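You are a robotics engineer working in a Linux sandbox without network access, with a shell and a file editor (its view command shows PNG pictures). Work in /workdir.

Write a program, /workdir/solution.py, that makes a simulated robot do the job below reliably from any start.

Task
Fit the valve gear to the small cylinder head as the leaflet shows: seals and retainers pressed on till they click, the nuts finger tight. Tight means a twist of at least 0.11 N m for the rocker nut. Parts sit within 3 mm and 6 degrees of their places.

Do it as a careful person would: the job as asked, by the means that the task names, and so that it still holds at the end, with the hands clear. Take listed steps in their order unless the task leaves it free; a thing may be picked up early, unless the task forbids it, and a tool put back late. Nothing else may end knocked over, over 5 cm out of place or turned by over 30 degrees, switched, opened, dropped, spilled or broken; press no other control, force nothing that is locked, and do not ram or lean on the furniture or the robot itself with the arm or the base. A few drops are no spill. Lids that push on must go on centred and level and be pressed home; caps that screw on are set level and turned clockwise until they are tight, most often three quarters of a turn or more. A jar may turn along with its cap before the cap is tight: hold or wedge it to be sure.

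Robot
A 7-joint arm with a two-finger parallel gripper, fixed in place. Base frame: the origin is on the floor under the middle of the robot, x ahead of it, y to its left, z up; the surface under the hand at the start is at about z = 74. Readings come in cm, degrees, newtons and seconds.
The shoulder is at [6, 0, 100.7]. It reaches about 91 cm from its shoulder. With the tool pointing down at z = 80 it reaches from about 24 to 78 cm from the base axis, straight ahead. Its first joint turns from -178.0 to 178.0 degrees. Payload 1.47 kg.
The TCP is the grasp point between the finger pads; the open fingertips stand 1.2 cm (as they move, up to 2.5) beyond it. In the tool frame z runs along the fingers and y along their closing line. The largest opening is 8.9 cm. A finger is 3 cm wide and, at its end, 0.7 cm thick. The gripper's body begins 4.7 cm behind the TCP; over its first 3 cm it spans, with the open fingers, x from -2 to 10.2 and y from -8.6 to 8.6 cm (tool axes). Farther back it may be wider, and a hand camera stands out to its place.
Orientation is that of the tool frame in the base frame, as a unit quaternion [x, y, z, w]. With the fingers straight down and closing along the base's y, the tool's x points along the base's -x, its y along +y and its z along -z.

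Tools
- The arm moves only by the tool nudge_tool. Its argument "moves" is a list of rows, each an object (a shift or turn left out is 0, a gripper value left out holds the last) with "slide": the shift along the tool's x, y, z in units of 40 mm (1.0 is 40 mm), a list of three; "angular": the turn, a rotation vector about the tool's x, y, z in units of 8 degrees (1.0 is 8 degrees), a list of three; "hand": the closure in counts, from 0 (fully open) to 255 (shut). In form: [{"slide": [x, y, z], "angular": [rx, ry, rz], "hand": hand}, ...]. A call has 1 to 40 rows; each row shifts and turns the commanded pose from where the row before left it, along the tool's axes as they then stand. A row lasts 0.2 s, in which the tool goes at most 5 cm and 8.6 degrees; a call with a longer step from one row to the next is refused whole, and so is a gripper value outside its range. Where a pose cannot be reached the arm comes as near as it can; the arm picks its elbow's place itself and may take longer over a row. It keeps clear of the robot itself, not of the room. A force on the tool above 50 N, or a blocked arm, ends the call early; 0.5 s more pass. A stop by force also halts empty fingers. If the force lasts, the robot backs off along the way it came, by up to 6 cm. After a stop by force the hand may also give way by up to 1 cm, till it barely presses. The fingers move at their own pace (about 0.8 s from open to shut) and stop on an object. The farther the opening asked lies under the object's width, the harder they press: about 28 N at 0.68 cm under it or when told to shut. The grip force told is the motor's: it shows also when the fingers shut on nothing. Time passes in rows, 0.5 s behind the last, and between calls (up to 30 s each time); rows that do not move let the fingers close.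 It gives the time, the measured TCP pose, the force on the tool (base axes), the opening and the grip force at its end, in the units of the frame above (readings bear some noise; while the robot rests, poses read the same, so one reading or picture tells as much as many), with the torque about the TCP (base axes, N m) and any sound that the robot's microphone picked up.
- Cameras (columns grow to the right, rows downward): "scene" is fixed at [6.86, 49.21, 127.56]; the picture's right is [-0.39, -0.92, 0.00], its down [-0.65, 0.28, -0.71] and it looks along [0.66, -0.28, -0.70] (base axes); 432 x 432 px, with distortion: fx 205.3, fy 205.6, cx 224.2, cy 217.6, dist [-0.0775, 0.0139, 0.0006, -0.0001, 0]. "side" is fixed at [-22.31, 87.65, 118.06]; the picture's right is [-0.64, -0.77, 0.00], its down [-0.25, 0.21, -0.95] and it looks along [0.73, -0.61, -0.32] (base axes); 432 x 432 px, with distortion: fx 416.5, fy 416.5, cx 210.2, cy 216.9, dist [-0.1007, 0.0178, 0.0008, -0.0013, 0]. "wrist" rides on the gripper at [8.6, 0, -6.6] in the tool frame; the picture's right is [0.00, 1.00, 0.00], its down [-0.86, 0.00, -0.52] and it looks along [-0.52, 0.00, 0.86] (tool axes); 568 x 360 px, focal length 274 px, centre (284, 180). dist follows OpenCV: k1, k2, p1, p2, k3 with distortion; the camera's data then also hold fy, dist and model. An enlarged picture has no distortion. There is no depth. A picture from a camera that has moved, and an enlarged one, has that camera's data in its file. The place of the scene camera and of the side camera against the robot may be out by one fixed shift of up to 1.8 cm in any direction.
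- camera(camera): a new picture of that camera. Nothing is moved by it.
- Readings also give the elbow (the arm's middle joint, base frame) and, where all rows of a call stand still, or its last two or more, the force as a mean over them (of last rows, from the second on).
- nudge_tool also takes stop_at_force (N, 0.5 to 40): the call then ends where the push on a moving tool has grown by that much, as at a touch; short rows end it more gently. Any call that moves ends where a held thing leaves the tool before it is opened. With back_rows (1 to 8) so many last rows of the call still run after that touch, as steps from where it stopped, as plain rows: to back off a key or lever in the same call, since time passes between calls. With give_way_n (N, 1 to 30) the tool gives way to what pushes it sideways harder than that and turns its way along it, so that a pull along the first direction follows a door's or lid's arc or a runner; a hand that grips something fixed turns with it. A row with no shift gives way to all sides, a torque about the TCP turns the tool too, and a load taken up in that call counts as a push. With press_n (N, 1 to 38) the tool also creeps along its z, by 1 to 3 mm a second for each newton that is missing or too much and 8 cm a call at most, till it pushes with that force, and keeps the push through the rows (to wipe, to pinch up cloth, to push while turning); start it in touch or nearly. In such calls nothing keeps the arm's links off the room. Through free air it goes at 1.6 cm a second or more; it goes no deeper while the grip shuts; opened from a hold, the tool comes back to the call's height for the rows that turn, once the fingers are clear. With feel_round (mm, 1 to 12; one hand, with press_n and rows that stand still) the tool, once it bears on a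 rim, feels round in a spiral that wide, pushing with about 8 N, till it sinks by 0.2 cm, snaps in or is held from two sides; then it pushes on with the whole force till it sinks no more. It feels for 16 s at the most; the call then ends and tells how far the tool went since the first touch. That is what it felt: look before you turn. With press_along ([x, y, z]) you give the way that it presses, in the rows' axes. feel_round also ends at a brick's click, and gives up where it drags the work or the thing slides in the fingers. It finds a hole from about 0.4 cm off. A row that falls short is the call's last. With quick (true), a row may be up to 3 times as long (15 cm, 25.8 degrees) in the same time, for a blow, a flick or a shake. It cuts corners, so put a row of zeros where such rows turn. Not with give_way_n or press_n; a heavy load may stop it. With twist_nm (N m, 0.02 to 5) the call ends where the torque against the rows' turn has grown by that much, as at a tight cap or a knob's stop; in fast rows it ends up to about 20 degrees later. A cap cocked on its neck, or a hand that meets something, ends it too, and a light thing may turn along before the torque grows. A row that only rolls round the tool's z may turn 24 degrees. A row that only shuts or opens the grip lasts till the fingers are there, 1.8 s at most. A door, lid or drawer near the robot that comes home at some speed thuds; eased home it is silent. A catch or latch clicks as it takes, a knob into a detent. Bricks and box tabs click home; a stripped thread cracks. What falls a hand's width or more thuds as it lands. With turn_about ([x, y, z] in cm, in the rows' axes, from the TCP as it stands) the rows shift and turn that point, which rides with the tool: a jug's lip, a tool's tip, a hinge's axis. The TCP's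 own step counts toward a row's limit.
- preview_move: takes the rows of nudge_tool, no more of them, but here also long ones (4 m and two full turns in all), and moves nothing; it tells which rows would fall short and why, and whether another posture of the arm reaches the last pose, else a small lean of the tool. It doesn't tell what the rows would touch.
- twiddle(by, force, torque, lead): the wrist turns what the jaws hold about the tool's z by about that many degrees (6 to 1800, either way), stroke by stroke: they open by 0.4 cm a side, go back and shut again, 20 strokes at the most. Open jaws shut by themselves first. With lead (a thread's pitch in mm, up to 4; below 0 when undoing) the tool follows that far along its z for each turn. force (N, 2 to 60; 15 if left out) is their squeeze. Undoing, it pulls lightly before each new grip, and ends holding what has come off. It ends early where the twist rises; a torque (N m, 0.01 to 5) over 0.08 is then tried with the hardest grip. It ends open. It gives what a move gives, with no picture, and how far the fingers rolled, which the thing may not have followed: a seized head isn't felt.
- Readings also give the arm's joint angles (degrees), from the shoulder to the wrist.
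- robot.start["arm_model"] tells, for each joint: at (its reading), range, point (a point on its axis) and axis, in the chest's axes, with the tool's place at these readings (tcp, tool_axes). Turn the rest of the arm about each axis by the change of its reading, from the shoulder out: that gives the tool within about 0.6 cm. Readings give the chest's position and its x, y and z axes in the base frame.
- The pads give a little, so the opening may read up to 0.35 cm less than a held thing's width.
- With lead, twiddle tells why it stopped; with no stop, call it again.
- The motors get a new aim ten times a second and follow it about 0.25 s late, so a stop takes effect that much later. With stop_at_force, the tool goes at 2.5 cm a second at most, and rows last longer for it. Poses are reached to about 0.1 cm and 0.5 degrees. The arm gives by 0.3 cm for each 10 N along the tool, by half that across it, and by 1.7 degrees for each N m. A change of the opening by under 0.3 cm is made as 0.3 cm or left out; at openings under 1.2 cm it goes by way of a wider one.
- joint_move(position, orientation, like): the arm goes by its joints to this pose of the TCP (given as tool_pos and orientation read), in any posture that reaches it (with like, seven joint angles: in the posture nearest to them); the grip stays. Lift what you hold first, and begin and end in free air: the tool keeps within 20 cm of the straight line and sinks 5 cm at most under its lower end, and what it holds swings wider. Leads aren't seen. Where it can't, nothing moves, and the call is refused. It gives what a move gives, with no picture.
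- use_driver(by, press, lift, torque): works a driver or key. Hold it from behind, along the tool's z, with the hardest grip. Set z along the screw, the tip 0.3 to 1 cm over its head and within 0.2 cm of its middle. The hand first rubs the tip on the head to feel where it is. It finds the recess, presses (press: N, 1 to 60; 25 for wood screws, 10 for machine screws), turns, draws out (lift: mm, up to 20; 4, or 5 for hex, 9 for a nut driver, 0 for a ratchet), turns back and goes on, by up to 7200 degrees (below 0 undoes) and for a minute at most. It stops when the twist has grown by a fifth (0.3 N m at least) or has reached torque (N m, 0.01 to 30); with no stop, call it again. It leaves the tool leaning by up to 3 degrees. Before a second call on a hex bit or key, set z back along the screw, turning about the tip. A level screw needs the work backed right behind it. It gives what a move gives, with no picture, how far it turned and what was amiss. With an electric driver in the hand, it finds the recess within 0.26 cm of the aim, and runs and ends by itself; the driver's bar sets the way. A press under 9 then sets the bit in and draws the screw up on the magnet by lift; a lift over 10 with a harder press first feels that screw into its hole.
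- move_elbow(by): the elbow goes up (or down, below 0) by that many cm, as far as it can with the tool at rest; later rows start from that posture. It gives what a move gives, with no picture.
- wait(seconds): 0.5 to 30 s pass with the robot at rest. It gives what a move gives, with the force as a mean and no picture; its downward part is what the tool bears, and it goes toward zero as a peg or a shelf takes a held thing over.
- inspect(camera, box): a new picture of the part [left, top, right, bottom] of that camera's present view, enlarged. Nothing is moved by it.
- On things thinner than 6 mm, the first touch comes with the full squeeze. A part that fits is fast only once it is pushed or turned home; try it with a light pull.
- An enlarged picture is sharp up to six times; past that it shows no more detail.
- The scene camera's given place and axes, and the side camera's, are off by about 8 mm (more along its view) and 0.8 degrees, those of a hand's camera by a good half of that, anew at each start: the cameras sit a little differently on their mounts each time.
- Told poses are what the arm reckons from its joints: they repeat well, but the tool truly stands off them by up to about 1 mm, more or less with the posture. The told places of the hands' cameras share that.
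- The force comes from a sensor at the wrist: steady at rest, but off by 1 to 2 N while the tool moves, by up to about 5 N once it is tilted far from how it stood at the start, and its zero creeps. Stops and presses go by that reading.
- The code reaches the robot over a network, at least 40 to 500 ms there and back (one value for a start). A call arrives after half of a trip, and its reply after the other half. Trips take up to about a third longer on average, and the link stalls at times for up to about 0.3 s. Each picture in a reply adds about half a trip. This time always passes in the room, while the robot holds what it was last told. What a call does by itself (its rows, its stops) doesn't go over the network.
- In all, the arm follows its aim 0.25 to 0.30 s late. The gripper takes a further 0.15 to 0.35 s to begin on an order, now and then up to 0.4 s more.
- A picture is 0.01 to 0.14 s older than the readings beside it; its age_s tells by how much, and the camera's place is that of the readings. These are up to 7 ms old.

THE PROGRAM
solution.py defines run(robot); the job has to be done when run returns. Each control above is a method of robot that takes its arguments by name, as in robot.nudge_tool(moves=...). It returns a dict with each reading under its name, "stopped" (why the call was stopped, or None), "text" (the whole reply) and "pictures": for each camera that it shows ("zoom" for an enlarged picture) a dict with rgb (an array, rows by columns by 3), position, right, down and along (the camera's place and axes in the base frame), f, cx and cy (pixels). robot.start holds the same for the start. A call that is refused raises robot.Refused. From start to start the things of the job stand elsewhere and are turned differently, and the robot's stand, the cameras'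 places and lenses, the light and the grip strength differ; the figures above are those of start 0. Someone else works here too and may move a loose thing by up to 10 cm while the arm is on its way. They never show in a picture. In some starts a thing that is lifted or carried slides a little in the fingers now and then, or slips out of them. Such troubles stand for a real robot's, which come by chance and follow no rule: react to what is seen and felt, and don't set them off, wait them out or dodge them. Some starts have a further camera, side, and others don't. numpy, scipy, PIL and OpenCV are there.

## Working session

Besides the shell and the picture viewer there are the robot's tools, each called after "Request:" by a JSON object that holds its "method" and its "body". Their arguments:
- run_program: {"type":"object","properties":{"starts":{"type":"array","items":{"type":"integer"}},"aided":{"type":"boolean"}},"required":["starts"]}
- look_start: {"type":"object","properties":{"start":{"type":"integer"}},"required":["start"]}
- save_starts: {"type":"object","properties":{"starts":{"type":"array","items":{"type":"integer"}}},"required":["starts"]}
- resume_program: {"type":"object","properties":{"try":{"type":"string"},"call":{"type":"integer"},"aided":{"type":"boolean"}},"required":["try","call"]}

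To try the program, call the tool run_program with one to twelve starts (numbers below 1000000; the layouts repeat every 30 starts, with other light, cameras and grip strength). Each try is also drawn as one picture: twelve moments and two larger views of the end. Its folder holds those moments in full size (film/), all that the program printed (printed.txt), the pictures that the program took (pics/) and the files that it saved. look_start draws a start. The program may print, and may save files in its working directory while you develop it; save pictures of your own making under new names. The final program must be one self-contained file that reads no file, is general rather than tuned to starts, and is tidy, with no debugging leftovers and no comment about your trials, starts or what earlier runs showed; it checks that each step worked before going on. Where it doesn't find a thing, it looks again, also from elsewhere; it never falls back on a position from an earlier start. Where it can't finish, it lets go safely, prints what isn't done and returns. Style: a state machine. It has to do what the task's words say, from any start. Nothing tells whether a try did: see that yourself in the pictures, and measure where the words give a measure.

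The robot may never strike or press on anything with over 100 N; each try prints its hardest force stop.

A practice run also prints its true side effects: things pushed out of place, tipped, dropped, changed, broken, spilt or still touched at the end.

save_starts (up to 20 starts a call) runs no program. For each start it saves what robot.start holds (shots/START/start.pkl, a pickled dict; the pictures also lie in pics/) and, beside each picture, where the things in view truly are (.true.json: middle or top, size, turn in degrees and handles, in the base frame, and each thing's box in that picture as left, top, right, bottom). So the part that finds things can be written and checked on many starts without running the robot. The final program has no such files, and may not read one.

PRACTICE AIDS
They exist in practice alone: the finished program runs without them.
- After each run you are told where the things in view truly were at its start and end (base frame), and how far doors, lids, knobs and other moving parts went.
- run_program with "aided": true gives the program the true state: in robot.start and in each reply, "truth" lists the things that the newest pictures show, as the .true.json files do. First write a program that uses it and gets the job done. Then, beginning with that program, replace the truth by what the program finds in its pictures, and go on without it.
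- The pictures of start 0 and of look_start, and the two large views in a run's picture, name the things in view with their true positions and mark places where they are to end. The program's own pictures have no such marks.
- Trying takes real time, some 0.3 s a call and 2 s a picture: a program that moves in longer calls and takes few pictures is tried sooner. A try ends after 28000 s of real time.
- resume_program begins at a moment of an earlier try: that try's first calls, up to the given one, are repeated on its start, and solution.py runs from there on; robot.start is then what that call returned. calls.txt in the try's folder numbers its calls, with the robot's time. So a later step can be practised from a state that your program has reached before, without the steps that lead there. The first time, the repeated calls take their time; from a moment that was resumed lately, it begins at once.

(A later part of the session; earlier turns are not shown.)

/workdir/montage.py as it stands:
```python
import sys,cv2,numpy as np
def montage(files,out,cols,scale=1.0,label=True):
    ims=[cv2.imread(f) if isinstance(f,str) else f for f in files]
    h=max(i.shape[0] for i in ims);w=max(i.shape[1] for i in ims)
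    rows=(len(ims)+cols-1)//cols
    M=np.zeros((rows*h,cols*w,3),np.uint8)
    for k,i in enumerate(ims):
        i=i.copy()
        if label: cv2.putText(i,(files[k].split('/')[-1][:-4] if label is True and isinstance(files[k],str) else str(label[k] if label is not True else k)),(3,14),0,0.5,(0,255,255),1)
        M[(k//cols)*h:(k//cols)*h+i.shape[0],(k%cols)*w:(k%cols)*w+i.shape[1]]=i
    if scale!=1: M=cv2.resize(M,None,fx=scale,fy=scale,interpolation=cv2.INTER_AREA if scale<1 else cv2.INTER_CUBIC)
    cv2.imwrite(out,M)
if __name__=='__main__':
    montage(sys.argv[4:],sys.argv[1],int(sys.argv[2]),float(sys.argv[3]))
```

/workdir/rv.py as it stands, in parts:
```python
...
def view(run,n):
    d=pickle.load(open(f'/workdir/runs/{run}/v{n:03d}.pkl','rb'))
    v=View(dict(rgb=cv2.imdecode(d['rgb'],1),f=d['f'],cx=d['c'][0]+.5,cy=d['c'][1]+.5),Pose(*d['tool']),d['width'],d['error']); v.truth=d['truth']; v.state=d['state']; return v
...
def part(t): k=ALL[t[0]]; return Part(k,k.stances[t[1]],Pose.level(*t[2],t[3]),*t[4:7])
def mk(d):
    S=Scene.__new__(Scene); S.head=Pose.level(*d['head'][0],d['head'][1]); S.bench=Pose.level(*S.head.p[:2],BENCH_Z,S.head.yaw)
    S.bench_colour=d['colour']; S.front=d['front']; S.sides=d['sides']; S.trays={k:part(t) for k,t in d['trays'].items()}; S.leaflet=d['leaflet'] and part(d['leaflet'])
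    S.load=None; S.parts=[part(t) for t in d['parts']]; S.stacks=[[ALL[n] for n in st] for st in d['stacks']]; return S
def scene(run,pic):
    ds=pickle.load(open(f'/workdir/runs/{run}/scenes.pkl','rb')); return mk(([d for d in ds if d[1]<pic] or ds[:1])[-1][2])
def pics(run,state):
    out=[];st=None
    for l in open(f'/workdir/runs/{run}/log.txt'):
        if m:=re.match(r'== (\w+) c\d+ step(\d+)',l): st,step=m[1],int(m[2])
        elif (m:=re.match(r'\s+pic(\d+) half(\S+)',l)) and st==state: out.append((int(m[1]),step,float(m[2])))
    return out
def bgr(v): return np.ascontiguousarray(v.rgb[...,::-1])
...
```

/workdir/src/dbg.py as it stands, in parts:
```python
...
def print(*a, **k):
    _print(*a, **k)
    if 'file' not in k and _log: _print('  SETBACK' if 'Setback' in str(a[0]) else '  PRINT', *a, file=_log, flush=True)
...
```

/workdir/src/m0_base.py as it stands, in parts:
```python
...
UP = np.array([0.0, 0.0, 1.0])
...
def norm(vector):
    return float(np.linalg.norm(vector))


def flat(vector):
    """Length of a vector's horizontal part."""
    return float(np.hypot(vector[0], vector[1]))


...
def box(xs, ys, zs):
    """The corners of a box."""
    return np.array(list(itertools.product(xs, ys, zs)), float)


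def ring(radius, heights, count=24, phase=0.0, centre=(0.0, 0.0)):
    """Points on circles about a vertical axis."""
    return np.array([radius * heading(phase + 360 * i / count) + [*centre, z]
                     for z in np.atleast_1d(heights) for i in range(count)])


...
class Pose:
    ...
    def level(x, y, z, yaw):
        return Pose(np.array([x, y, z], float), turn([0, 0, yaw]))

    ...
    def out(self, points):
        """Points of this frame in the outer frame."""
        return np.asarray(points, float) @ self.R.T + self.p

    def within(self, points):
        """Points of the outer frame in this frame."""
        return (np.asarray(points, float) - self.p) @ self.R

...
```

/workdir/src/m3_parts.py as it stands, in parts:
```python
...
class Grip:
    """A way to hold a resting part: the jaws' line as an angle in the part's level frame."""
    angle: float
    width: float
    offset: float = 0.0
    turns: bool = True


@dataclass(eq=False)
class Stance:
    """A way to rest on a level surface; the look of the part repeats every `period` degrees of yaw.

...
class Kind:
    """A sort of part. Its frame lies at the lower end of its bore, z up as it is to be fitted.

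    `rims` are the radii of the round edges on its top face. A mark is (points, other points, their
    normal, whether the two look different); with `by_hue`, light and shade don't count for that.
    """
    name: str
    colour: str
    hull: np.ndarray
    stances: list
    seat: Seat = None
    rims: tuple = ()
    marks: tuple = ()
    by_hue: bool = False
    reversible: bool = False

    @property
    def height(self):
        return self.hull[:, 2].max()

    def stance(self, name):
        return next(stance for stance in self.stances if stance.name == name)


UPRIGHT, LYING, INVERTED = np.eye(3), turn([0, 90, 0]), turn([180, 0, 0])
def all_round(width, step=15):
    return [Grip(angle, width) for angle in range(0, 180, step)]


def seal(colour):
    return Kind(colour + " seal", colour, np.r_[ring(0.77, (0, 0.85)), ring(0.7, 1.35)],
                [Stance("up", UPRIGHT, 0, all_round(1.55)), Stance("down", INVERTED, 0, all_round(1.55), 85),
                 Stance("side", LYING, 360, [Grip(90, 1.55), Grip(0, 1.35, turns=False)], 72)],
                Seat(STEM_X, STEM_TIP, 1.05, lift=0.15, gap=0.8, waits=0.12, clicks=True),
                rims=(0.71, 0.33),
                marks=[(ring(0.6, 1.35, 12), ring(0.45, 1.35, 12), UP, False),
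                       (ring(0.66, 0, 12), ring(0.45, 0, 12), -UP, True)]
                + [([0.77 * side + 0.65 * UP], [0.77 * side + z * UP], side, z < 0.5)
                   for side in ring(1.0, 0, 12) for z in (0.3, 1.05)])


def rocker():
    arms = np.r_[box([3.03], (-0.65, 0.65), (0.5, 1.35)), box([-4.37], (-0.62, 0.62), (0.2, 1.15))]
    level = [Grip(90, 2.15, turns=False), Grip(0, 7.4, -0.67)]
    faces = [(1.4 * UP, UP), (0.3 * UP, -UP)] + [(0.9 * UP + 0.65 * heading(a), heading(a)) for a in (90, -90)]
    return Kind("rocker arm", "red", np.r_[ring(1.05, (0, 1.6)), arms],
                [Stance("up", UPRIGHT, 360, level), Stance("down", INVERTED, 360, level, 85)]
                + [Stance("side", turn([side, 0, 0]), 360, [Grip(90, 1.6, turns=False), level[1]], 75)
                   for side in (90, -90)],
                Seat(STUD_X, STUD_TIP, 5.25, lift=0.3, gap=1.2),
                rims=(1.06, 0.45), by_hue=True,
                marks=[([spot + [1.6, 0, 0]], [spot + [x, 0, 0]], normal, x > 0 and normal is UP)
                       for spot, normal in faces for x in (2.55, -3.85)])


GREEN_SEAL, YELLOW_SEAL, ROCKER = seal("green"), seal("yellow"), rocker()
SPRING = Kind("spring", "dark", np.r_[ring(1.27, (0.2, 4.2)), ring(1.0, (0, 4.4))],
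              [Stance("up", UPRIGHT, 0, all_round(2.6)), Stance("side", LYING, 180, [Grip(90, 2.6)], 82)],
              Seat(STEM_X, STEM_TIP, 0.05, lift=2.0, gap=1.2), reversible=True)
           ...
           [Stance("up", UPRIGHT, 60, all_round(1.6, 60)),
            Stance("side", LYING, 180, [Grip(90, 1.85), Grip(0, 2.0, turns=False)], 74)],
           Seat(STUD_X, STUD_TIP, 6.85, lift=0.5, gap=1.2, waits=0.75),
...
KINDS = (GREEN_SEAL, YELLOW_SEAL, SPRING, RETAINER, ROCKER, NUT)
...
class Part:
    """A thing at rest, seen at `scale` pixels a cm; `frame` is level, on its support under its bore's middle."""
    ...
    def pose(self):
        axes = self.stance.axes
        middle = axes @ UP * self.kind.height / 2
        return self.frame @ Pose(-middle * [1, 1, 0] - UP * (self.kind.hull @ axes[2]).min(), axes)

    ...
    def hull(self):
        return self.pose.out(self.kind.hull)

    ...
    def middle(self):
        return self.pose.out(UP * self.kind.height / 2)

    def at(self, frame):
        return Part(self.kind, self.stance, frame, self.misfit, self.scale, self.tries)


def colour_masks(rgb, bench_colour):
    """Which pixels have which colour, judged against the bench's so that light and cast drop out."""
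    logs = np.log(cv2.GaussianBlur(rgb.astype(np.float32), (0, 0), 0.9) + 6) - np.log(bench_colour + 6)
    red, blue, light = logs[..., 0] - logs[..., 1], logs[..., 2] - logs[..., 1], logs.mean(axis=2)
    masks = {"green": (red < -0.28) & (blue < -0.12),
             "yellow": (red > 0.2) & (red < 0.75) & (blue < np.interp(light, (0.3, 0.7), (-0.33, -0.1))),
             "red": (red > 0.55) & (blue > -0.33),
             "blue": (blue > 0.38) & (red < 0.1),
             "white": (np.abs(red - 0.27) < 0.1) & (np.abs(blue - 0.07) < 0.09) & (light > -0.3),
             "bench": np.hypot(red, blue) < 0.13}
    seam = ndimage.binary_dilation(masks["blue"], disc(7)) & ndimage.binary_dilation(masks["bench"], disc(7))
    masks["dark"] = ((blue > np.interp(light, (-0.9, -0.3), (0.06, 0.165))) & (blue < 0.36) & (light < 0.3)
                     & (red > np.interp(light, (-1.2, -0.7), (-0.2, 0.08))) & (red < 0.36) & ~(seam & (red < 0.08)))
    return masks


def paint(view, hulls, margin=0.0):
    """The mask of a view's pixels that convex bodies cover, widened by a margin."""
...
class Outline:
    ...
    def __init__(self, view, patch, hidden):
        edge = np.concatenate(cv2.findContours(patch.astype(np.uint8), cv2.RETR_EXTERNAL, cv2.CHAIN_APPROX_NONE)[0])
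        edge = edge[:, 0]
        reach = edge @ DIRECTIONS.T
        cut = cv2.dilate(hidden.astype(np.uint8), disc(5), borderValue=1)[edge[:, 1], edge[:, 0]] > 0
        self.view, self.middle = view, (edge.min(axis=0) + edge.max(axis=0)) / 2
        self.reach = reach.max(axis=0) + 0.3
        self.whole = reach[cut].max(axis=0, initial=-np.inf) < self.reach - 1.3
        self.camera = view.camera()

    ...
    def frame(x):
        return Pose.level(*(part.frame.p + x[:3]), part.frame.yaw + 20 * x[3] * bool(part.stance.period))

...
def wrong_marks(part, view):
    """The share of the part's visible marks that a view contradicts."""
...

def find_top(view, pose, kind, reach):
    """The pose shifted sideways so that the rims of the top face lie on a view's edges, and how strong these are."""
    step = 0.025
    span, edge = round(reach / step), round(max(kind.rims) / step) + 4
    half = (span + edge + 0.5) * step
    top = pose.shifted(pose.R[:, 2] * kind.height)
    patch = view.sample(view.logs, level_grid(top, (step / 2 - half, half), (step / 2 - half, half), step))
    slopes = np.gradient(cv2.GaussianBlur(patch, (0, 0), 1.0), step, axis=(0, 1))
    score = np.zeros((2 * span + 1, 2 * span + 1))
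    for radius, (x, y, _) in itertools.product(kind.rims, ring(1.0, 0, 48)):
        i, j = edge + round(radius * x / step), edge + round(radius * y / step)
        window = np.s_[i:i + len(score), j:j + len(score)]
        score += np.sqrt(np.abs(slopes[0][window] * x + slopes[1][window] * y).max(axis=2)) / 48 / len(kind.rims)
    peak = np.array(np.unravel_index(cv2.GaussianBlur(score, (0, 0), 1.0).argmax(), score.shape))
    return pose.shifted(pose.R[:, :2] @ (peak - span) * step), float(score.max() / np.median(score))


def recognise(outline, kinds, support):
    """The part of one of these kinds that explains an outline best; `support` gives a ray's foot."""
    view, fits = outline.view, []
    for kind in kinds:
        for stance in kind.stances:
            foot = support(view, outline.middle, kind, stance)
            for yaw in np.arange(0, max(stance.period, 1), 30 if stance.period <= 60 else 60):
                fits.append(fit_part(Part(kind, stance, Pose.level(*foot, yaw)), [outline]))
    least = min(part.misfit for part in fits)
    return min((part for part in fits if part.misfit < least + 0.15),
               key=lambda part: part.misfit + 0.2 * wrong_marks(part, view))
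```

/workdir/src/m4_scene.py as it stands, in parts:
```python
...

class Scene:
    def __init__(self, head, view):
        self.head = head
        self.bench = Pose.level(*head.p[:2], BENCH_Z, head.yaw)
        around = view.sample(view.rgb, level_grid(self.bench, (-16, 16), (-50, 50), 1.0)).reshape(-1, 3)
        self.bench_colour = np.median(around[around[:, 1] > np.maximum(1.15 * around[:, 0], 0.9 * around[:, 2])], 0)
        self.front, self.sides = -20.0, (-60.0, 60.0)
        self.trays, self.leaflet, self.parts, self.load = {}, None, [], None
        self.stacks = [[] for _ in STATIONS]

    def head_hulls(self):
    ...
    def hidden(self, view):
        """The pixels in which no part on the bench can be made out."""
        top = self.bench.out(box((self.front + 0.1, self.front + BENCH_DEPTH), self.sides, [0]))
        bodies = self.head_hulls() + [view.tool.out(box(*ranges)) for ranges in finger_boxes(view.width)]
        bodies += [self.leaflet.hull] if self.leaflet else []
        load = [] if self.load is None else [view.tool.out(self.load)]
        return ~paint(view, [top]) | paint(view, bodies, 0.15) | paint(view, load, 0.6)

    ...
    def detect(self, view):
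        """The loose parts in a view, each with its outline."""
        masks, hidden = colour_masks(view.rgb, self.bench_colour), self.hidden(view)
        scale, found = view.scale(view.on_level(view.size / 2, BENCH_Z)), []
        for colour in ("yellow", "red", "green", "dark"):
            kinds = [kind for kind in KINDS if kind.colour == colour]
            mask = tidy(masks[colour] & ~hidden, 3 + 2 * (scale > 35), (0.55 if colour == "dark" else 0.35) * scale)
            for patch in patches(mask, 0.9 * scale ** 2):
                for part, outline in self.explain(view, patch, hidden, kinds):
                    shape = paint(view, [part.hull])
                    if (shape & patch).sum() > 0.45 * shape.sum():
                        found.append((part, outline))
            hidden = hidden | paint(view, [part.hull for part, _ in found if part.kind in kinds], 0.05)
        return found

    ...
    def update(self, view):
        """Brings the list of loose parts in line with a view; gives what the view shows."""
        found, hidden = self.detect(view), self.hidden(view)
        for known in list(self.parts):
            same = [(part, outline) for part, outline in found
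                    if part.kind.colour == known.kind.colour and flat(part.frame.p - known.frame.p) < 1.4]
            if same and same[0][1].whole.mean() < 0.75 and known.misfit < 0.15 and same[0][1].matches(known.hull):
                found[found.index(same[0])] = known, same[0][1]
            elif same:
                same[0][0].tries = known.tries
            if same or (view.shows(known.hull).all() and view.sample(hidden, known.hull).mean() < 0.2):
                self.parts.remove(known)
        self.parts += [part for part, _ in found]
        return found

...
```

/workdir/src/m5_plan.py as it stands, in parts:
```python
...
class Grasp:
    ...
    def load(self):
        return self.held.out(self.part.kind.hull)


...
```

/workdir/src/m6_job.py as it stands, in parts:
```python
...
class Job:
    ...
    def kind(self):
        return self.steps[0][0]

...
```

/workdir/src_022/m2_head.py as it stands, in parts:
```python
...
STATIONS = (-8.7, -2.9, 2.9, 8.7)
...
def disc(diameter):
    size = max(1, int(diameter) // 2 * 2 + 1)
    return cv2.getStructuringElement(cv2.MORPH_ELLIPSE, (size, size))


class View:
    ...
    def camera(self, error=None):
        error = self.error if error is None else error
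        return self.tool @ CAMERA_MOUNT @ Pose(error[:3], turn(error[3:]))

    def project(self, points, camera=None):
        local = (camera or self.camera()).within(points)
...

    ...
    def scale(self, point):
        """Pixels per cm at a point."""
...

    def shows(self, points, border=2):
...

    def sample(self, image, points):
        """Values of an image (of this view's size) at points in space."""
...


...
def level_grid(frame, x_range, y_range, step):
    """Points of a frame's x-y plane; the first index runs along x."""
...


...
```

View /workdir/v/a.png

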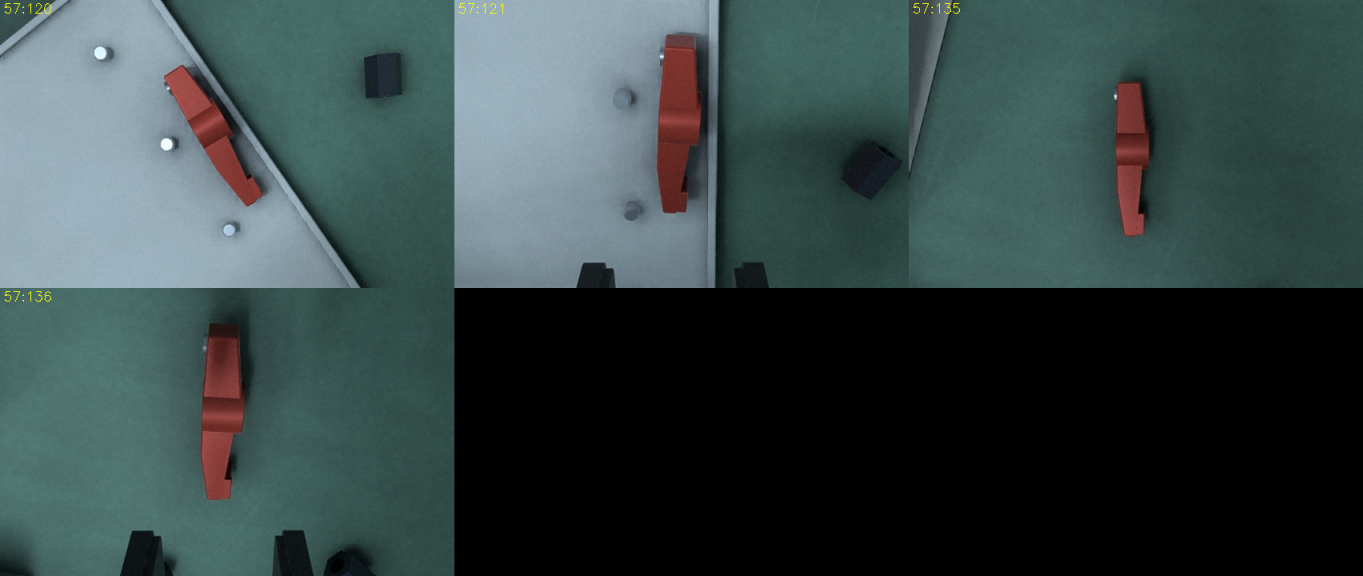

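```bash
cd /workdir && cat > t_side.py <<'P'
from rv import *
ims=[]
for run,n in (('023_start57',135),('023_start57',120)):
    S=scene(run,n); v=view(run,n)
    p,o=min(((p,o) for p,o in S.detect(v) if p.kind is ROCKER),key=lambda a:norm(a[1].middle-v.size/2))
    c=p.hull.mean(0); F=Pose.level(*(p.frame.p+1.7*UP),p.frame.yaw); print(p.stance.axes.round(0).tolist(),p.misfit,v.camera().p-p.middle)
    g=level_grid(F,(-6,6),(-1.5,1.5),0.01)
    im=np.ascontiguousarray(np.clip(v.sample(v.rgb,g)*1.5,0,255).astype(np.uint8).transpose(1,0,2)[...,::-1])
    for x in range(-5,6): cv2.line(im,(600+100*x,0),(600+100*x,300),(0,255,255),1); cv2.putText(im,str(x),(603+100*x,12),0,.4,(0,255,255))
    for y in (-.8,0,.8): cv2.line(im,(0,int(150+100*y)),(1200,int(150+100*y)),(255,255,0),1)
    ims.append(im)
cv2.imwrite('v/a.png',np.vstack(ims))
P
python3 t_side.py
```

```text
[[1.0, 0.0, 0.0], [0.0, 0.0, -1.0], [0.0, 1.0, 0.0]] 0.0381570525188418 [ 1.56  0.07 30.6 ]
[[1.0, 0.0, 0.0], [0.0, 0.0, -1.0], [0.0, 1.0, 0.0]] 0.044355837019294186 [ 0.41  0.2  30.83]
```

View /workdir/v/a.png

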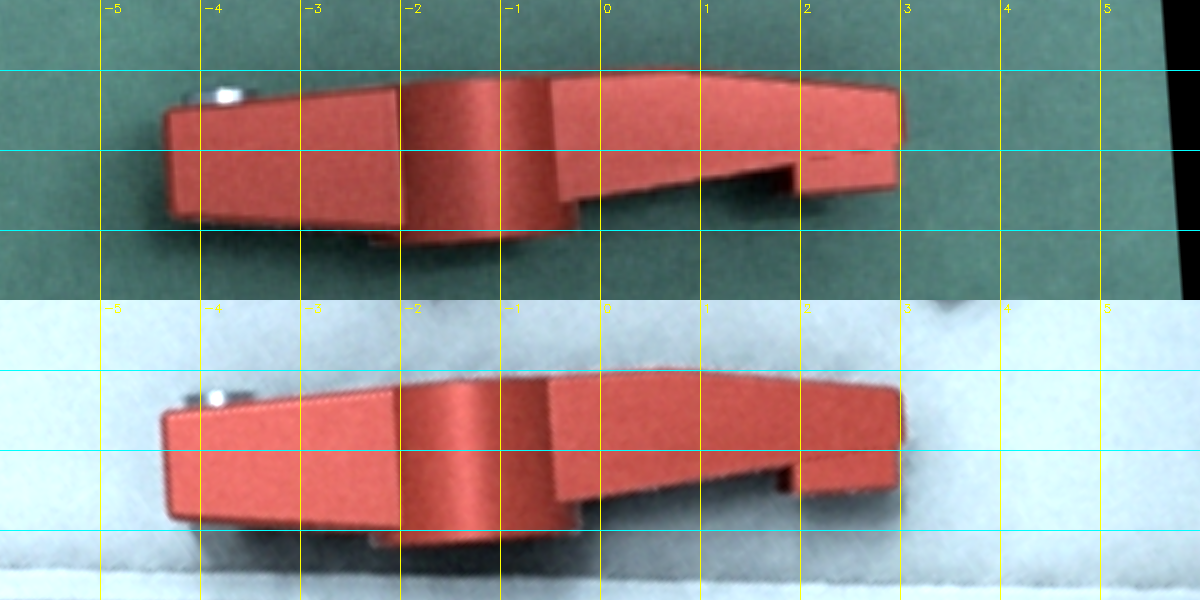

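```bash
cd /workdir && cp -r src src_023 && cat t_closefit.py && python3 t_closefit.py > /tmp/closefit_old.txt; tail -12 /tmp/closefit_old.txt
```

```text
from t_scene import *
import collections
def expect(t):
    n=t['name']; k='seal' if 'seal' in n else 'retainer' if 'retainer' in n else 'nut' if 'nut' in n else 'rocker' if 'arm' in n else 'spring'
    return k,('up' if t['tilt']<45 else 'side' if t['tilt']<135 else 'down')
R=collections.defaultdict(list); bad=[]; keep=collections.defaultdict(list)
for s in STARTS:
    D,Vs,H,S=build(s)
    for k,d in D.items():
        if not(isinstance(d,dict) and 'part' in d): continue
        t=d['part']; v=Vs[k]; P=np.array(t['centre']); e=expect(t)
        F=[f for f in S.detect(v) if flat(f[0].middle-P)<1.6]
        if not F: print(s,k,e,'none'); bad.append(draw(v,S,[])); continue
        p,o=F[0]; mid=p.pose.out([-.67*(p.kind is ROCKER),0,p.kind.height/2]); r=o.misfit(p.hull)[o.whole]
        ok=e[0] in p.kind.name and e[1]==p.stance.name
        yawerr=wrap(p.frame.yaw-t['yaw']-90-10.7*(e[0]=='nut'),360 if e[0]=='rocker' else 180) if e[1]=='side' or e[0]=='rocker' else 0
        if not ok or p.misfit>.12 or abs(yawerr)>8 or flat(mid-P)>.25: print(s,k,e,t['tilt'],p.kind.name,p.stance.name,round(p.misfit,2),round(wrong_marks(p,v),2),'yaw',round(yawerr),(mid-P).round(2),'rim',S.on_rim(p)); bad.append(draw(v,S,[p]))
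        if ok and e[1]=='up' and p.kind.rims and not S.on_rim(p):
            q,st=find_top(v,p.pose,p.kind,.35); m2=q.out([-.67*(p.kind is ROCKER),0,0]); R[e[0],'top'].append([*(v.tool.R.T@((m2-P)*[1,1,0]))[:2],*(v.tool.R.T@(q.p-p.pose.p))[:2],st])
        if ok and not S.on_rim(p): R[e].append([*(v.tool.R.T@(mid-P))[:2],(mid-P)[2],p.misfit,r.mean(),wrong_marks(p,v),yawerr]); keep[e].append((p,o))
for e,a in R.items(): a=np.array(a); print(e,len(a),np.median(a,0).round(3),a.std(0).round(3))
if bad: montage(bad[:20],'v/a.png',5,.6,False)
('nut', 'side') 35 [-0.016  0.025 -0.016  0.042  0.033  0.    -0.026] [0.076 0.081 0.002 0.03  0.028 0.024 5.834]
('rocker', 'top') 47 [-0.026  0.016  0.032 -0.01   2.826] [0.056 0.063 0.04  0.022 0.267]
('rocker', 'up') 47 [-0.05   0.027  0.002  0.025 -0.008  0.     0.111] [0.058 0.062 0.005 0.007 0.014 0.    0.497]
('spring', 'up') 66 [-0.009  0.006  0.002  0.026 -0.007  0.25   0.   ] [0.063 0.057 0.005 0.039 0.036 0.    0.   ]
('seal', 'top') 46 [-0.018 -0.014  0.055 -0.001  2.74 ] [0.047 0.068 0.027 0.011 0.156]
('seal', 'up') 46 [-0.071 -0.005 -0.026  0.022  0.015  0.002  0.   ] [0.049 0.065 0.001 0.007 0.014 0.024 0.   ]
('retainer', 'top') 18 [-0.037  0.005  0.     0.     3.323] [0.052 0.07  0.    0.    0.211]
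('retainer', 'up') 18 [-0.051  0.005 -0.081  0.01   0.005  0.     0.   ] [0.053 0.07  0.001 0.003 0.003 0.011 0.   ]
('seal', 'down') 5 [-0.046  0.003 -0.025  0.016 -0.004  0.     0.   ] [0.05  0.088 0.002 0.027 0.032 0.005 0.   ]
('seal', 'side') 1 [-0.019 -0.025 -0.029  0.051 -0.021  0.     0.508] [0. 0. 0. 0. 0. 0. 0.]
('spring', 'side') 2 [-0.065 -0.071 -0.036  0.073  0.046  0.25   0.683] [0.014 0.03  0.    0.009 0.011 0.    0.108]
('rocker', 'side') 1 [ -0.042   0.018   0.053   0.043  -0.022   0.    -86.647] [0. 0. 0. 0. 0. 0. 0.]
```

```bash
cd /workdir && python3 - <<'P'
import re
def sub(f,a,b,n=1):
    s=open(f).read(); assert s.count(a)>=1,(f,a); assert n==0 or s.count(a)==n,(f,a,s.count(a)); open(f,'w').write(s.replace(a,b))
f='src/m3_parts.py'
sub(f,'''    """A way to hold a resting part: the jaws' line as an angle in the part's level frame."""
    angle: float
    width: float
    offset: float = 0.0
    turns: bool = True
''','''    """A way to hold a resting part: the jaws' line as an angle in the part's level frame.

    If it `turns`, the part can be righted about that line; on `curved` sides the pads must reach below its middle.
    """
    angle: float
    width: float
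    offset: float = 0.0
    turns: bool = True
    curved: bool = False
''')
sub(f,'''    normal, whether the two look different); with `by_hue`, light and shade don't count for that.
    """''','''    normal, whether the two look different); with `by_hue`, light and shade don't count for that.
    A shape with hollows is also given as convex `pieces`.
    """''')
sub(f,'''    marks: tuple = ()
''','''    marks: tuple = ()
    pieces: tuple = ()
''')
sub(f,'''    def stance(self, name):
        return next(stance for stance in self.stances if stance.name == name)

''','''    def nearest_stance(self, axes):
        """The stance into which a part with this orientation falls."""
        up = axes[2] if self.pieces else np.array([-flat(axes[2]), 0, abs(axes[2, 2]) if self.reversible else axes[2, 2]])
        return max(self.stances, key=lambda stance: stance.axes[2] @ up)

''')
sub(f,'[Grip(90, 1.55), Grip(0, 1.35, turns=False)]','[Grip(90, 1.55, curved=True), Grip(0, 1.35, turns=False)]')
sub(f,'''    arms = np.r_[box([3.03], (-0.65, 0.65), (0.5, 1.35)), box([-4.37], (-0.62, 0.62), (0.2, 1.15))]
''','''    def bar(*sections):
        return np.concatenate([box([x], (-half, half), (low, high)) for x, half, low, high in sections])

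    pieces = (ring(1.05, (0, 1.6)), bar((0.7, 0.72, 0.2, 1.57), (3.03, 0.63, 0.42, 1.48)),
              bar((-0.7, 0.72, 0.3, 1.57), (-2.2, 0.68, 0.43, 1.53), (-4.37, 0.61, 0.62, 1.22)),
              bar((-3.25, 0.58, 0.23, 0.7), (-4.35, 0.58, 0.27, 0.7)))
''')
sub(f,'np.r_[ring(1.05, (0, 1.6)), arms],','np.concatenate(pieces),')
sub(f,'rims=(1.06, 0.45), by_hue=True,','rims=(1.06, 0.45), pieces=pieces, by_hue=True,')
sub(f,'''              [Stance("up", UPRIGHT, 0, all_round(2.6)), Stance("side", LYING, 180, [Grip(90, 2.6)], 82)],''',
'''              [Stance("up", UPRIGHT, 0, all_round(2.6)), Stance("side", LYING, 180, [Grip(90, 2.6, curved=True)], 82)],''')
sub(f,'[Grip(90, 1.85), Grip(0, 2.0, turns=False)]','[Grip(90, 1.85, curved=True), Grip(0, 2.0, turns=False)]')
sub(f,'''    def at(self, frame):
        return Part(self.kind, self.stance, frame, self.misfit, self.scale, self.tries)
''','''    def at(self, frame):
        return Part(self.kind, self.stance, frame, self.misfit, self.scale, self.tries)

    def distance(self, other):
        """How far apart two parts are, end for end or not; infinite if their colours differ."""
        mine, theirs = (part.hull.min(axis=0) + part.hull.max(axis=0) for part in (self, other))
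        return flat(mine - theirs) / 2 if self.kind.colour == other.kind.colour else np.inf
''')
sub(f,'''                     & (red > np.interp(light, (-1.2, -0.7), (-0.2, 0.08))) & (red < 0.36) & ~(seam & (red < 0.08)))
''','''                     & (red > np.interp(light, (-1.2, -0.7), (-0.2, 0.08))) & (red < 0.36) & ~(seam & (red < 0.08)))
    if masks["blue"].any():
        masks["dark"] |= masks["blue"] & (light < np.percentile(light[masks["blue"]], 75) - 0.7)
''')
sub(f,'''        self.view, self.middle = view, (edge.min(axis=0) + edge.max(axis=0)) / 2
''','''        self.view, self.patch, self.hidden = view, patch, hidden
        self.middle = (edge.min(axis=0) + edge.max(axis=0)) / 2
''')
sub(f,'''def find_top(''','''def wrong_area(part, outline):
    """The share of a part's area by which its pieces and a patch differ."""
    if not part.kind.pieces:
        return 0.0
    shape = paint(outline.view, [part.pose.out(piece) for piece in part.kind.pieces])
    return ((shape ^ outline.patch) & ~outline.hidden).sum() / max(shape.sum(), 1)


def find_top(''')
sub(f,'key=lambda part: part.misfit + 0.2 * wrong_marks(part, view))','key=lambda part: part.misfit + 0.2 * wrong_marks(part, view) + 0.5 * wrong_area(part, outline))')
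f='src/m4_scene.py'
sub(f,'''            same = [(part, outline) for part, outline in found
                    if part.kind.colour == known.kind.colour and flat(part.frame.p - known.frame.p) < 1.4]
''','''            same = [(part, outline) for part, outline in found if part.distance(known) < 1.4]
''')
sub(f,'''        self.stacks = [[] for _ in STATIONS]
''','''        self.stacks, self.misses = [[] for _ in STATIONS], []
''')
P
grep -n "\.stance(" src/*.py; python3 t_closefit.py > /tmp/closefit_new.txt; diff /tmp/closefit_old.txt /tmp/closefit_new.txt
```

```text
1a2
> 2 p11 ('spring', 'up') 0 spring up 0.22 0.25 yaw 0 [0.01 0.08 0.01] rim True
4c5,8
< 4 p4 ('rocker', 'up') 11 rocker arm down 0.07 0.1 yaw -179 [-0.19  0.07 -0.52] rim True
---
> 3 p9 ('spring', 'up') 0 spring side 0.27 0.25 yaw 0 [-0.97 -0.08 -0.92] rim False
> 3 p11 ('spring', 'up') 0 spring side 0.34 0.25 yaw 0 [-0.57 -0.29 -0.94] rim True
> 4 p4 ('rocker', 'up') 11 rocker arm down 0.1 0.02 yaw 2 [-0.23  0.08 -0.52] rim True
> 4 p10 ('spring', 'up') 0 spring side 0.16 0.25 yaw 0 [ 0.24 -0.09 -0.94] rim True
6c10,13
< 13 p1 ('rocker', 'side') 90 rocker arm side 0.04 0.0 yaw -87 [-0.06 -0.02  0.05] rim False
---
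> 7 p12 ('spring', 'up') 0 spring up 0.18 0.25 yaw 0 [ 0.15 -0.    0.01] rim False
> 9 p8 ('spring', 'up') 0 spring up 0.2 0.25 yaw 0 [ 0.13 -0.06  0.01] rim False
> 9 p10 ('spring', 'up') 0 spring side 0.27 0.25 yaw 0 [-0.93  0.32 -0.92] rim False
> 13 p1 ('rocker', 'side') 90 rocker arm side 0.03 0.0 yaw 90 [-0.   -0.01  0.05] rim False
8,9c15,21
< 14 p1 ('rocker', 'up') 12 rocker arm up 0.14 0.0 yaw 2 [-0.03 -0.19 -0.36] rim True
< 19 p2 ('rocker', 'up') 15 rocker arm up 0.17 0.0 yaw 0 [-0.15 -0.05 -0.44] rim True
---
> 13 p8 ('spring', 'up') 0 spring up 0.18 0.25 yaw 0 [ 0.07 -0.01  0.01] rim False
> 13 p10 ('spring', 'up') 0 spring up 0.2 0.25 yaw 0 [0.12 0.1  0.01] rim False
> 14 p1 ('rocker', 'up') 12 rocker arm up 0.13 0.0 yaw 1 [-0.03 -0.19 -0.36] rim True
> 14 p11 ('spring', 'up') 0 spring up 0.14 0.25 yaw 0 [0.18 0.08 0.  ] rim False
> 16 p10 ('spring', 'up') none
> 19 p2 ('rocker', 'up') 15 rocker arm up 0.16 0.0 yaw 1 [-0.14 -0.06 -0.44] rim True
> 19 p10 ('spring', 'up') 0 spring up 0.24 0.25 yaw 0 [-0.05 -0.03  0.01] rim False
11d22
< 21 p9 ('spring', 'up') 0 spring up 0.15 0.25 yaw 0 [ 0.1  -0.05  0.01] rim False
14c25,27
< 27 p7 ('spring', 'up') 0 spring up 0.26 0.25 yaw 0 [-0.12  0.05  0.01] rim False
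---
> 27 p7 ('spring', 'up') none
> 27 p8 ('spring', 'up') 0 spring up 0.27 0.25 yaw 0 [-0.02  0.04  0.01] rim False
> 27 p10 ('spring', 'up') 0 spring side 0.1 0.25 yaw 0 [ 0.38  0.03 -0.93] rim True
16,18c29,31
< ('rocker', 'top') 47 [-0.026  0.016  0.032 -0.01   2.826] [0.056 0.063 0.04  0.022 0.267]
< ('rocker', 'up') 47 [-0.05   0.027  0.002  0.025 -0.008  0.     0.111] [0.058 0.062 0.005 0.007 0.014 0.    0.497]
< ('spring', 'up') 66 [-0.009  0.006  0.002  0.026 -0.007  0.25   0.   ] [0.063 0.057 0.005 0.039 0.036 0.    0.   ]
---
> ('rocker', 'top') 47 [-0.022  0.016  0.014 -0.005  2.806] [0.056 0.063 0.026 0.02  0.261]
> ('rocker', 'up') 47 [-0.04   0.023  0.001  0.025 -0.006  0.     0.088] [0.054 0.062 0.005 0.007 0.015 0.    0.506]
> ('spring', 'up') 62 [ 0.002  0.013  0.002  0.024 -0.009  0.25   0.   ] [0.057 0.057 0.003 0.059 0.036 0.    0.   ]
26c39
< ('rocker', 'side') 1 [ -0.042   0.018   0.053   0.043  -0.022   0.    -86.647] [0. 0. 0. 0. 0. 0. 0.]
---
> ('rocker', 'side') 1 [ 0.009  0.013  0.048  0.025  0.002  0.    89.534] [0. 0. 0. 0. 0. 0. 0.]
```

```bash
cd /workdir && cat > ed.py <<'P'
def sub(f,a,b,n=1):
    s=open(f).read(); assert s.count(a)>=1,(f,a); assert n==0 or s.count(a)==n,(f,a,s.count(a)); open(f,'w').write(s.replace(a,b))
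P
python3 - <<'P'
from ed import sub
sub('src/m3_parts.py','''    if masks["blue"].any():
        masks["dark"] |= masks["blue"] & (light < np.percentile(light[masks["blue"]], 75) - 0.7)
''','')
f='src/m4_scene.py'
sub(f,'''class Scene:
''','''def plugged(mask, most):
    """A mask with its holes of up to so many pixels filled, so that a thin ring doesn't pass for specks."""
    mask = mask | (cv2.morphologyEx(mask.astype(np.uint8), cv2.MORPH_CLOSE, np.ones((3, 3))) > 0)
    _, labels, stats, _ = cv2.connectedComponentsWithStats((~mask).astype(np.uint8), connectivity=4)
    return mask | (stats[:, cv2.CC_STAT_AREA] <= most)[labels]


class Scene:
''')
sub(f,'''        for colour in ("yellow", "red", "green", "dark"):
''','''        masks["dark"] |= masks["blue"] & plugged(masks["dark"], 5 * scale ** 2)
        for colour in ("yellow", "red", "green", "dark"):
''')
P
python3 t_closefit.py > /tmp/closefit_new.txt; diff /tmp/closefit_old.txt /tmp/closefit_new.txt
cat > t_resurv.py <<'P'
# re-run the survey tiles of runs offline and count the parts
from rv import *
for run in sys.argv[1:]:
    ds=pickle.load(open(f'runs/{run}/scenes.pkl','rb')); S=mk(ds[0][2]); old=[sum(p.kind is k for p in S.parts) for k in KINDS]; S.parts=[]
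    for n,step,half in pics(run,'survey'):
        if n<=ds[0][1] and half>0:
            v=view(run,n); v.error=ds[0][2]['error']; S.update(v)
    print(run,old,[sum(p.kind is k for p in S.parts) for k in KINDS],[(p.kind.name,p.stance.name,round(p.misfit,2)) for p in S.parts if p.misfit>.2])
P
python3 t_resurv.py $(cd runs; ls -d 024_* 023_*)
```

```text
4c4
< 4 p4 ('rocker', 'up') 11 rocker arm down 0.07 0.1 yaw -179 [-0.19  0.07 -0.52] rim True
---
> 4 p4 ('rocker', 'up') 11 rocker arm down 0.1 0.02 yaw 2 [-0.23  0.08 -0.52] rim True
6c6
< 13 p1 ('rocker', 'side') 90 rocker arm side 0.04 0.0 yaw -87 [-0.06 -0.02  0.05] rim False
---
> 13 p1 ('rocker', 'side') 90 rocker arm side 0.03 0.0 yaw 90 [-0.   -0.01  0.05] rim False
8,9c8,9
< 14 p1 ('rocker', 'up') 12 rocker arm up 0.14 0.0 yaw 2 [-0.03 -0.19 -0.36] rim True
< 19 p2 ('rocker', 'up') 15 rocker arm up 0.17 0.0 yaw 0 [-0.15 -0.05 -0.44] rim True
---
> 14 p1 ('rocker', 'up') 12 rocker arm up 0.13 0.0 yaw 1 [-0.03 -0.19 -0.36] rim True
> 19 p2 ('rocker', 'up') 15 rocker arm up 0.16 0.0 yaw 1 [-0.14 -0.06 -0.44] rim True
16,18c16,18
< ('rocker', 'top') 47 [-0.026  0.016  0.032 -0.01   2.826] [0.056 0.063 0.04  0.022 0.267]
< ('rocker', 'up') 47 [-0.05   0.027  0.002  0.025 -0.008  0.     0.111] [0.058 0.062 0.005 0.007 0.014 0.    0.497]
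< ('spring', 'up') 66 [-0.009  0.006  0.002  0.026 -0.007  0.25   0.   ] [0.063 0.057 0.005 0.039 0.036 0.    0.   ]
---
> ('rocker', 'top') 47 [-0.022  0.016  0.014 -0.005  2.806] [0.056 0.063 0.026 0.02  0.261]
> ('rocker', 'up') 47 [-0.04   0.023  0.001  0.025 -0.006  0.     0.088] [0.054 0.062 0.005 0.007 0.015 0.    0.506]
> ('spring', 'up') 66 [-0.009  0.006  0.002  0.026 -0.007  0.25   0.   ] [0.061 0.056 0.005 0.039 0.036 0.    0.   ]
26c26
< ('rocker', 'side') 1 [ -0.042   0.018   0.053   0.043  -0.022   0.    -86.647] [0. 0. 0. 0. 0. 0. 0.]
---
> ('rocker', 'side') 1 [ 0.009  0.013  0.048  0.025  0.002  0.    89.534] [0. 0. 0. 0. 0. 0. 0.]
023_start32 [2, 2, 3, 4, 4, 4] [2, 2, 4, 4, 4, 4] []
023_start33 [2, 2, 3, 4, 4, 3] [2, 2, 4, 4, 4, 3] []
023_start37 [2, 2, 4, 4, 4, 4] [2, 2, 4, 4, 4, 4] []
023_start38 [2, 2, 4, 4, 4, 4] [2, 2, 4, 4, 4, 4] [('nut', 'side', 0.21), ('nut', 'side', 0.2)]
023_start39 [2, 2, 2, 4, 4, 5] [2, 2, 2, 4, 4, 5] []
023_start40 [2, 2, 4, 4, 4, 4] [2, 2, 4, 4, 4, 4] []
023_start43 [2, 2, 2, 4, 4, 4] [2, 2, 3, 4, 4, 5] []
023_start46 [2, 2, 3, 4, 4, 4] [2, 2, 3, 4, 4, 4] []
023_start53 [2, 2, 4, 4, 4, 4] [2, 2, 4, 4, 4, 4] []
023_start57 [2, 2, 3, 4, 4, 4] [2, 2, 4, 4, 4, 4] [('nut', 'side', 0.23), ('nut', 'side', 0.21)]
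023_start58 [2, 2, 4, 4, 4, 4] [2, 2, 4, 4, 4, 4] []
023_start59 [2, 2, 3, 4, 4, 4] [2, 2, 3, 4, 4, 4] []
024_start1 [2, 2, 4, 4, 4, 4] [2, 2, 4, 4, 4, 4] []
024_start11 [2, 2, 3, 4, 4, 5] [2, 2, 4, 4, 4, 4] []
024_start12 [2, 2, 4, 4, 4, 4] [2, 2, 4, 4, 4, 4] []
024_start17 [2, 2, 3, 4, 4, 4] [2, 2, 4, 4, 4, 4] []
024_start18 [2, 2, 4, 4, 4, 4] [2, 2, 4, 4, 4, 4] []
024_start20 [2, 2, 3, 4, 4, 4] [2, 2, 4, 4, 4, 4] []
024_start22 [2, 2, 4, 4, 4, 4] [2, 2, 4, 4, 4, 4] []
024_start24 [2, 2, 4, 4, 4, 4] [2, 2, 4, 4, 4, 4] [('rocker arm', 'up', 0.21)]
024_start26 [2, 2, 4, 4, 4, 4] [2, 2, 4, 4, 4, 4] []
024_start5 [2, 2, 3, 4, 4, 4] [2, 2, 4, 4, 4, 4] []
024_start6 [2, 2, 4, 4, 4, 4] [2, 2, 4, 4, 4, 4] [('nut', 'side', 0.23)]
```

```bash
cd /workdir && cat > t_spr.py <<'P'
from rv import *
ims=[]
for run in sys.argv[1:]:
    ds=pickle.load(open(f'runs/{run}/scenes.pkl','rb')); S=mk(ds[0][2]); S.parts=[]; Vs=[]
    for n,step,half in pics(run,'survey'):
        if n<=ds[0][1] and half>0:
            v=view(run,n); v.error=ds[0][2]['error']; S.update(v); Vs.append(v)
    later=[]
    for d in ds:
        if d[2]['left']>=16:
            for p in mk(d[2]).parts:
                if p.kind is SPRING and p.scale>18 and not any(q.kind is SPRING and flat(q.middle-p.middle)<1.5 for q in S.parts+later): later.append(p)
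    for q in later:
        p=q.middle
        for v in sorted(Vs,key=lambda v:-v.scale(p)*v.shows(p,10))[:1]:
            c=v.project(p).astype(int); print(run,v.scale(p),c,q.stance.name,S.bench.within(p))
            m=colour_masks(v.rgb,S.bench_colour); m['dark']|=m['blue']&plugged(m['dark'],5*v.scale(p)**2)
            sl=np.s_[max(c[1]-45,0):c[1]+45,max(c[0]-45,0):c[0]+45]
            im=bgr(v); ims.append(cv2.resize(im[sl],(270,270),interpolation=cv2.INTER_CUBIC))
            mm=np.zeros_like(im); mm[m['blue']]=(255,0,0); mm[m['dark']]=(255,255,255); mm[m['bench']]=(0,128,0); mm[S.hidden(v)]//=2; ims.append(cv2.resize(mm[sl],(270,270),interpolation=0))
montage(ims,'v/a.png',4,1,False)
P
python3 t_spr.py 023_start39 023_start43 023_start46 023_start59
```

```text
023_start39 12.726248947369832 [ 10 159] up [-10.39  21.51   3.  ]
023_start59 12.593325648648722 [278 249] up [ 2.46 30.31  2.99]
```

View /workdir/v/a.png

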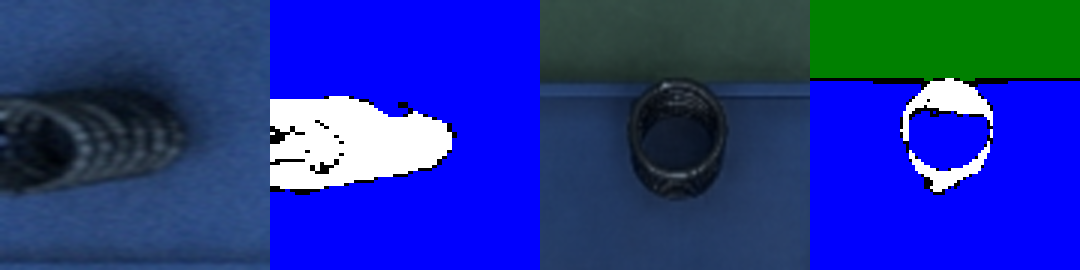

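```bash
cd /workdir && sed -i 's/np.ones((3, 3))) > 0)/disc(5)) > 0)/' src/m4_scene.py && cat > t_spr.py <<'P'
from rv import *
import json
ims=[]
for run in sys.argv[1:]:
    ds=pickle.load(open(f'runs/{run}/scenes.pkl','rb')); S=mk(ds[0][2]); S.parts=[]; Vs=[]
    for n,step,half in pics(run,'survey'):
        if n<=ds[0][1] and half>0:
            v=view(run,n); v.error=ds[0][2]['error']; S.update(v); Vs.append(v)
    print(run,[sum(p.kind is k for p in S.parts) for k in KINDS])
    T={}
    for f in glob.glob(f'shots/{int(run.split("start")[1])%30}/pics/*.true.json'):
        d=json.load(open(f)); d=d if isinstance(d,list) else d.get('things',d)
        for t in d: T[tuple(t['centre'])]=t
    for c,t in T.items():
        p=np.array(c)
        if 'spring retainer' in t['name'] or 'arm' in t['name'] or any(flat(q.middle-p)<1 and q.kind.name.split()[-1] in t['name'] for q in S.parts): continue
        for v in sorted(Vs,key=lambda v:-min(*v.project(p),*(v.size-v.project(p))))[:1]:
            c=v.project(p).astype(int); print('   ',t['name'],round(v.scale(p),1),c,S.bench.within(p))
            m=colour_masks(v.rgb,S.bench_colour); m['dark']|=m['blue']&plugged(m['dark'],5*v.scale(p)**2)
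            sl=np.s_[max(c[1]-45,0):c[1]+45,max(c[0]-45,0):c[0]+45]
            im=bgr(v); ims.append(cv2.resize(im[sl],(270,270),interpolation=cv2.INTER_CUBIC))
            mm=np.zeros_like(im); mm[m['blue']]=(255,0,0); mm[m['dark']]=(255,255,255); mm[m['bench']]=(0,128,0); mm[S.hidden(v)]//=2; ims.append(cv2.resize(mm[sl],(270,270),interpolation=0))
if ims: montage(ims,'v/a.png',4,1,False)
P
python3 t_spr.py 023_start33 023_start39 023_start43 023_start46 023_start59
```

```text
023_start33 [2, 2, 4, 4, 4, 3]
023_start39 [2, 2, 2, 4, 4, 5]
    checking spring 12.4 [330 282] [-0.52 26.22  3.  ]
    checking spring 12.7 [393 161] [-10.42  21.41   3.  ]
023_start43 [2, 2, 3, 4, 4, 5]
    checking spring 12.7 [393 157] [-9.97 21.33  3.  ]
023_start46 [2, 2, 3, 4, 4, 4]
    checking spring 12.4 [285 248] [ 2.44 30.09  3.  ]
023_start59 [2, 2, 3, 4, 4, 4]
    checking spring 12.6 [278 251] [ 2.37 30.31  3.  ]
```

View /workdir/v/a.png

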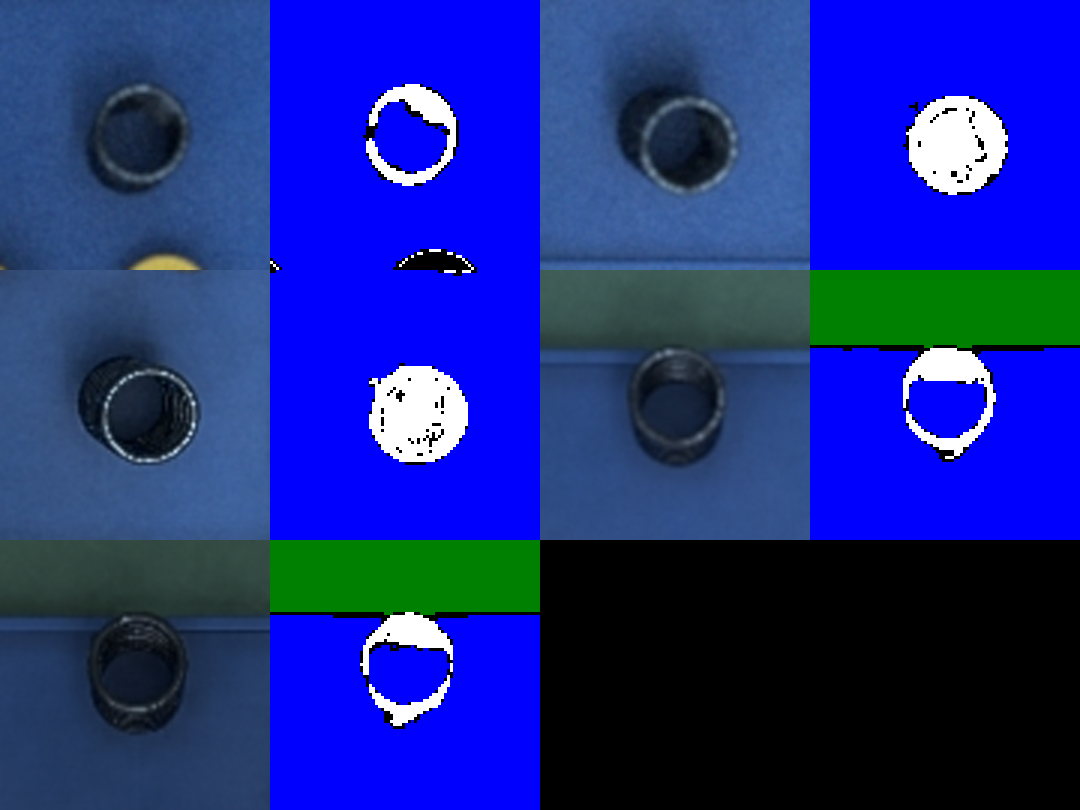

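```bash
cd /workdir && python3 - <<'P'
from ed import sub
f='src/m4_scene.py'
sub(f,'''    mask = mask | (cv2.morphologyEx(mask.astype(np.uint8), cv2.MORPH_CLOSE, disc(5)) > 0)
    _, labels, stats, _ = cv2.connectedComponentsWithStats((~mask).astype(np.uint8), connectivity=4)
    return mask | (stats[:, cv2.CC_STAT_AREA] <= most)[labels]
''','''    _, labels, stats, _ = cv2.connectedComponentsWithStats(1 - cv2.dilate(mask.astype(np.uint8), disc(5)))
    holes = (stats[:, cv2.CC_STAT_AREA] <= most)[labels] & (labels > 0)
    return mask | ndimage.binary_dilation(holes, disc(7))
''')
sub(f,'''        masks["dark"] |= masks["blue"] & plugged(masks["dark"], 5 * scale ** 2)
''','''        masks["dark"] |= ~masks["bench"] & ~masks["white"] & plugged(masks["dark"], 5 * scale ** 2)
''')
P
python3 t_closefit.py > /tmp/closefit_new.txt; diff /tmp/closefit_old.txt /tmp/closefit_new.txt | grep -v rocker;  python3 t_resurv.py $(cd runs; ls -d 024_* 023_*) | grep -v "\] \[2, 2, 4, 4, 4, 4\] \[\]"
```

```text
2c2
< 3 p1 ('nut', 'side') 90 nut side 0.14 0.0 yaw -37 [-0.01  0.05 -0.01] rim True
---
> 3 p1 ('nut', 'side') 90 nut side 0.14 0.0 yaw -38 [ 0.01  0.05 -0.01] rim True
4c4
---
6c6
---
8,9c8,9
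---
15,18c15,19
< ('nut', 'side') 35 [-0.016  0.025 -0.016  0.042  0.033  0.    -0.026] [0.076 0.081 0.002 0.03  0.028 0.024 5.834]
< ('spring', 'up') 66 [-0.009  0.006  0.002  0.026 -0.007  0.25   0.   ] [0.063 0.057 0.005 0.039 0.036 0.    0.   ]
---
> 27 p8 ('spring', 'up') 0 spring up 0.22 0.25 yaw 0 [-0.04  0.03  0.01] rim False
> ('nut', 'side') 35 [-0.016  0.025 -0.016  0.042  0.033  0.    -0.026] [0.076 0.082 0.002 0.03  0.028 0.024 5.841]
> ('spring', 'up') 66 [-0.009  0.007  0.002  0.026 -0.007  0.25   0.   ] [0.06  0.057 0.005 0.043 0.036 0.    0.   ]
26c27
---
023_start33 [2, 2, 3, 4, 4, 3] [2, 2, 4, 4, 4, 3] []
023_start38 [2, 2, 4, 4, 4, 4] [2, 2, 4, 4, 4, 4] [('nut', 'side', 0.21), ('nut', 'side', 0.2)]
023_start39 [2, 2, 2, 4, 4, 5] [2, 2, 2, 4, 4, 6] []
023_start43 [2, 2, 2, 4, 4, 4] [2, 2, 3, 4, 4, 5] []
023_start57 [2, 2, 3, 4, 4, 4] [2, 2, 4, 4, 4, 4] [('nut', 'side', 0.23), ('nut', 'side', 0.21)]
024_start24 [2, 2, 4, 4, 4, 4] [2, 2, 4, 4, 4, 4] [('rocker arm', 'up', 0.21)]
024_start6 [2, 2, 4, 4, 4, 4] [2, 2, 4, 4, 4, 4] [('nut', 'side', 0.23)]
```

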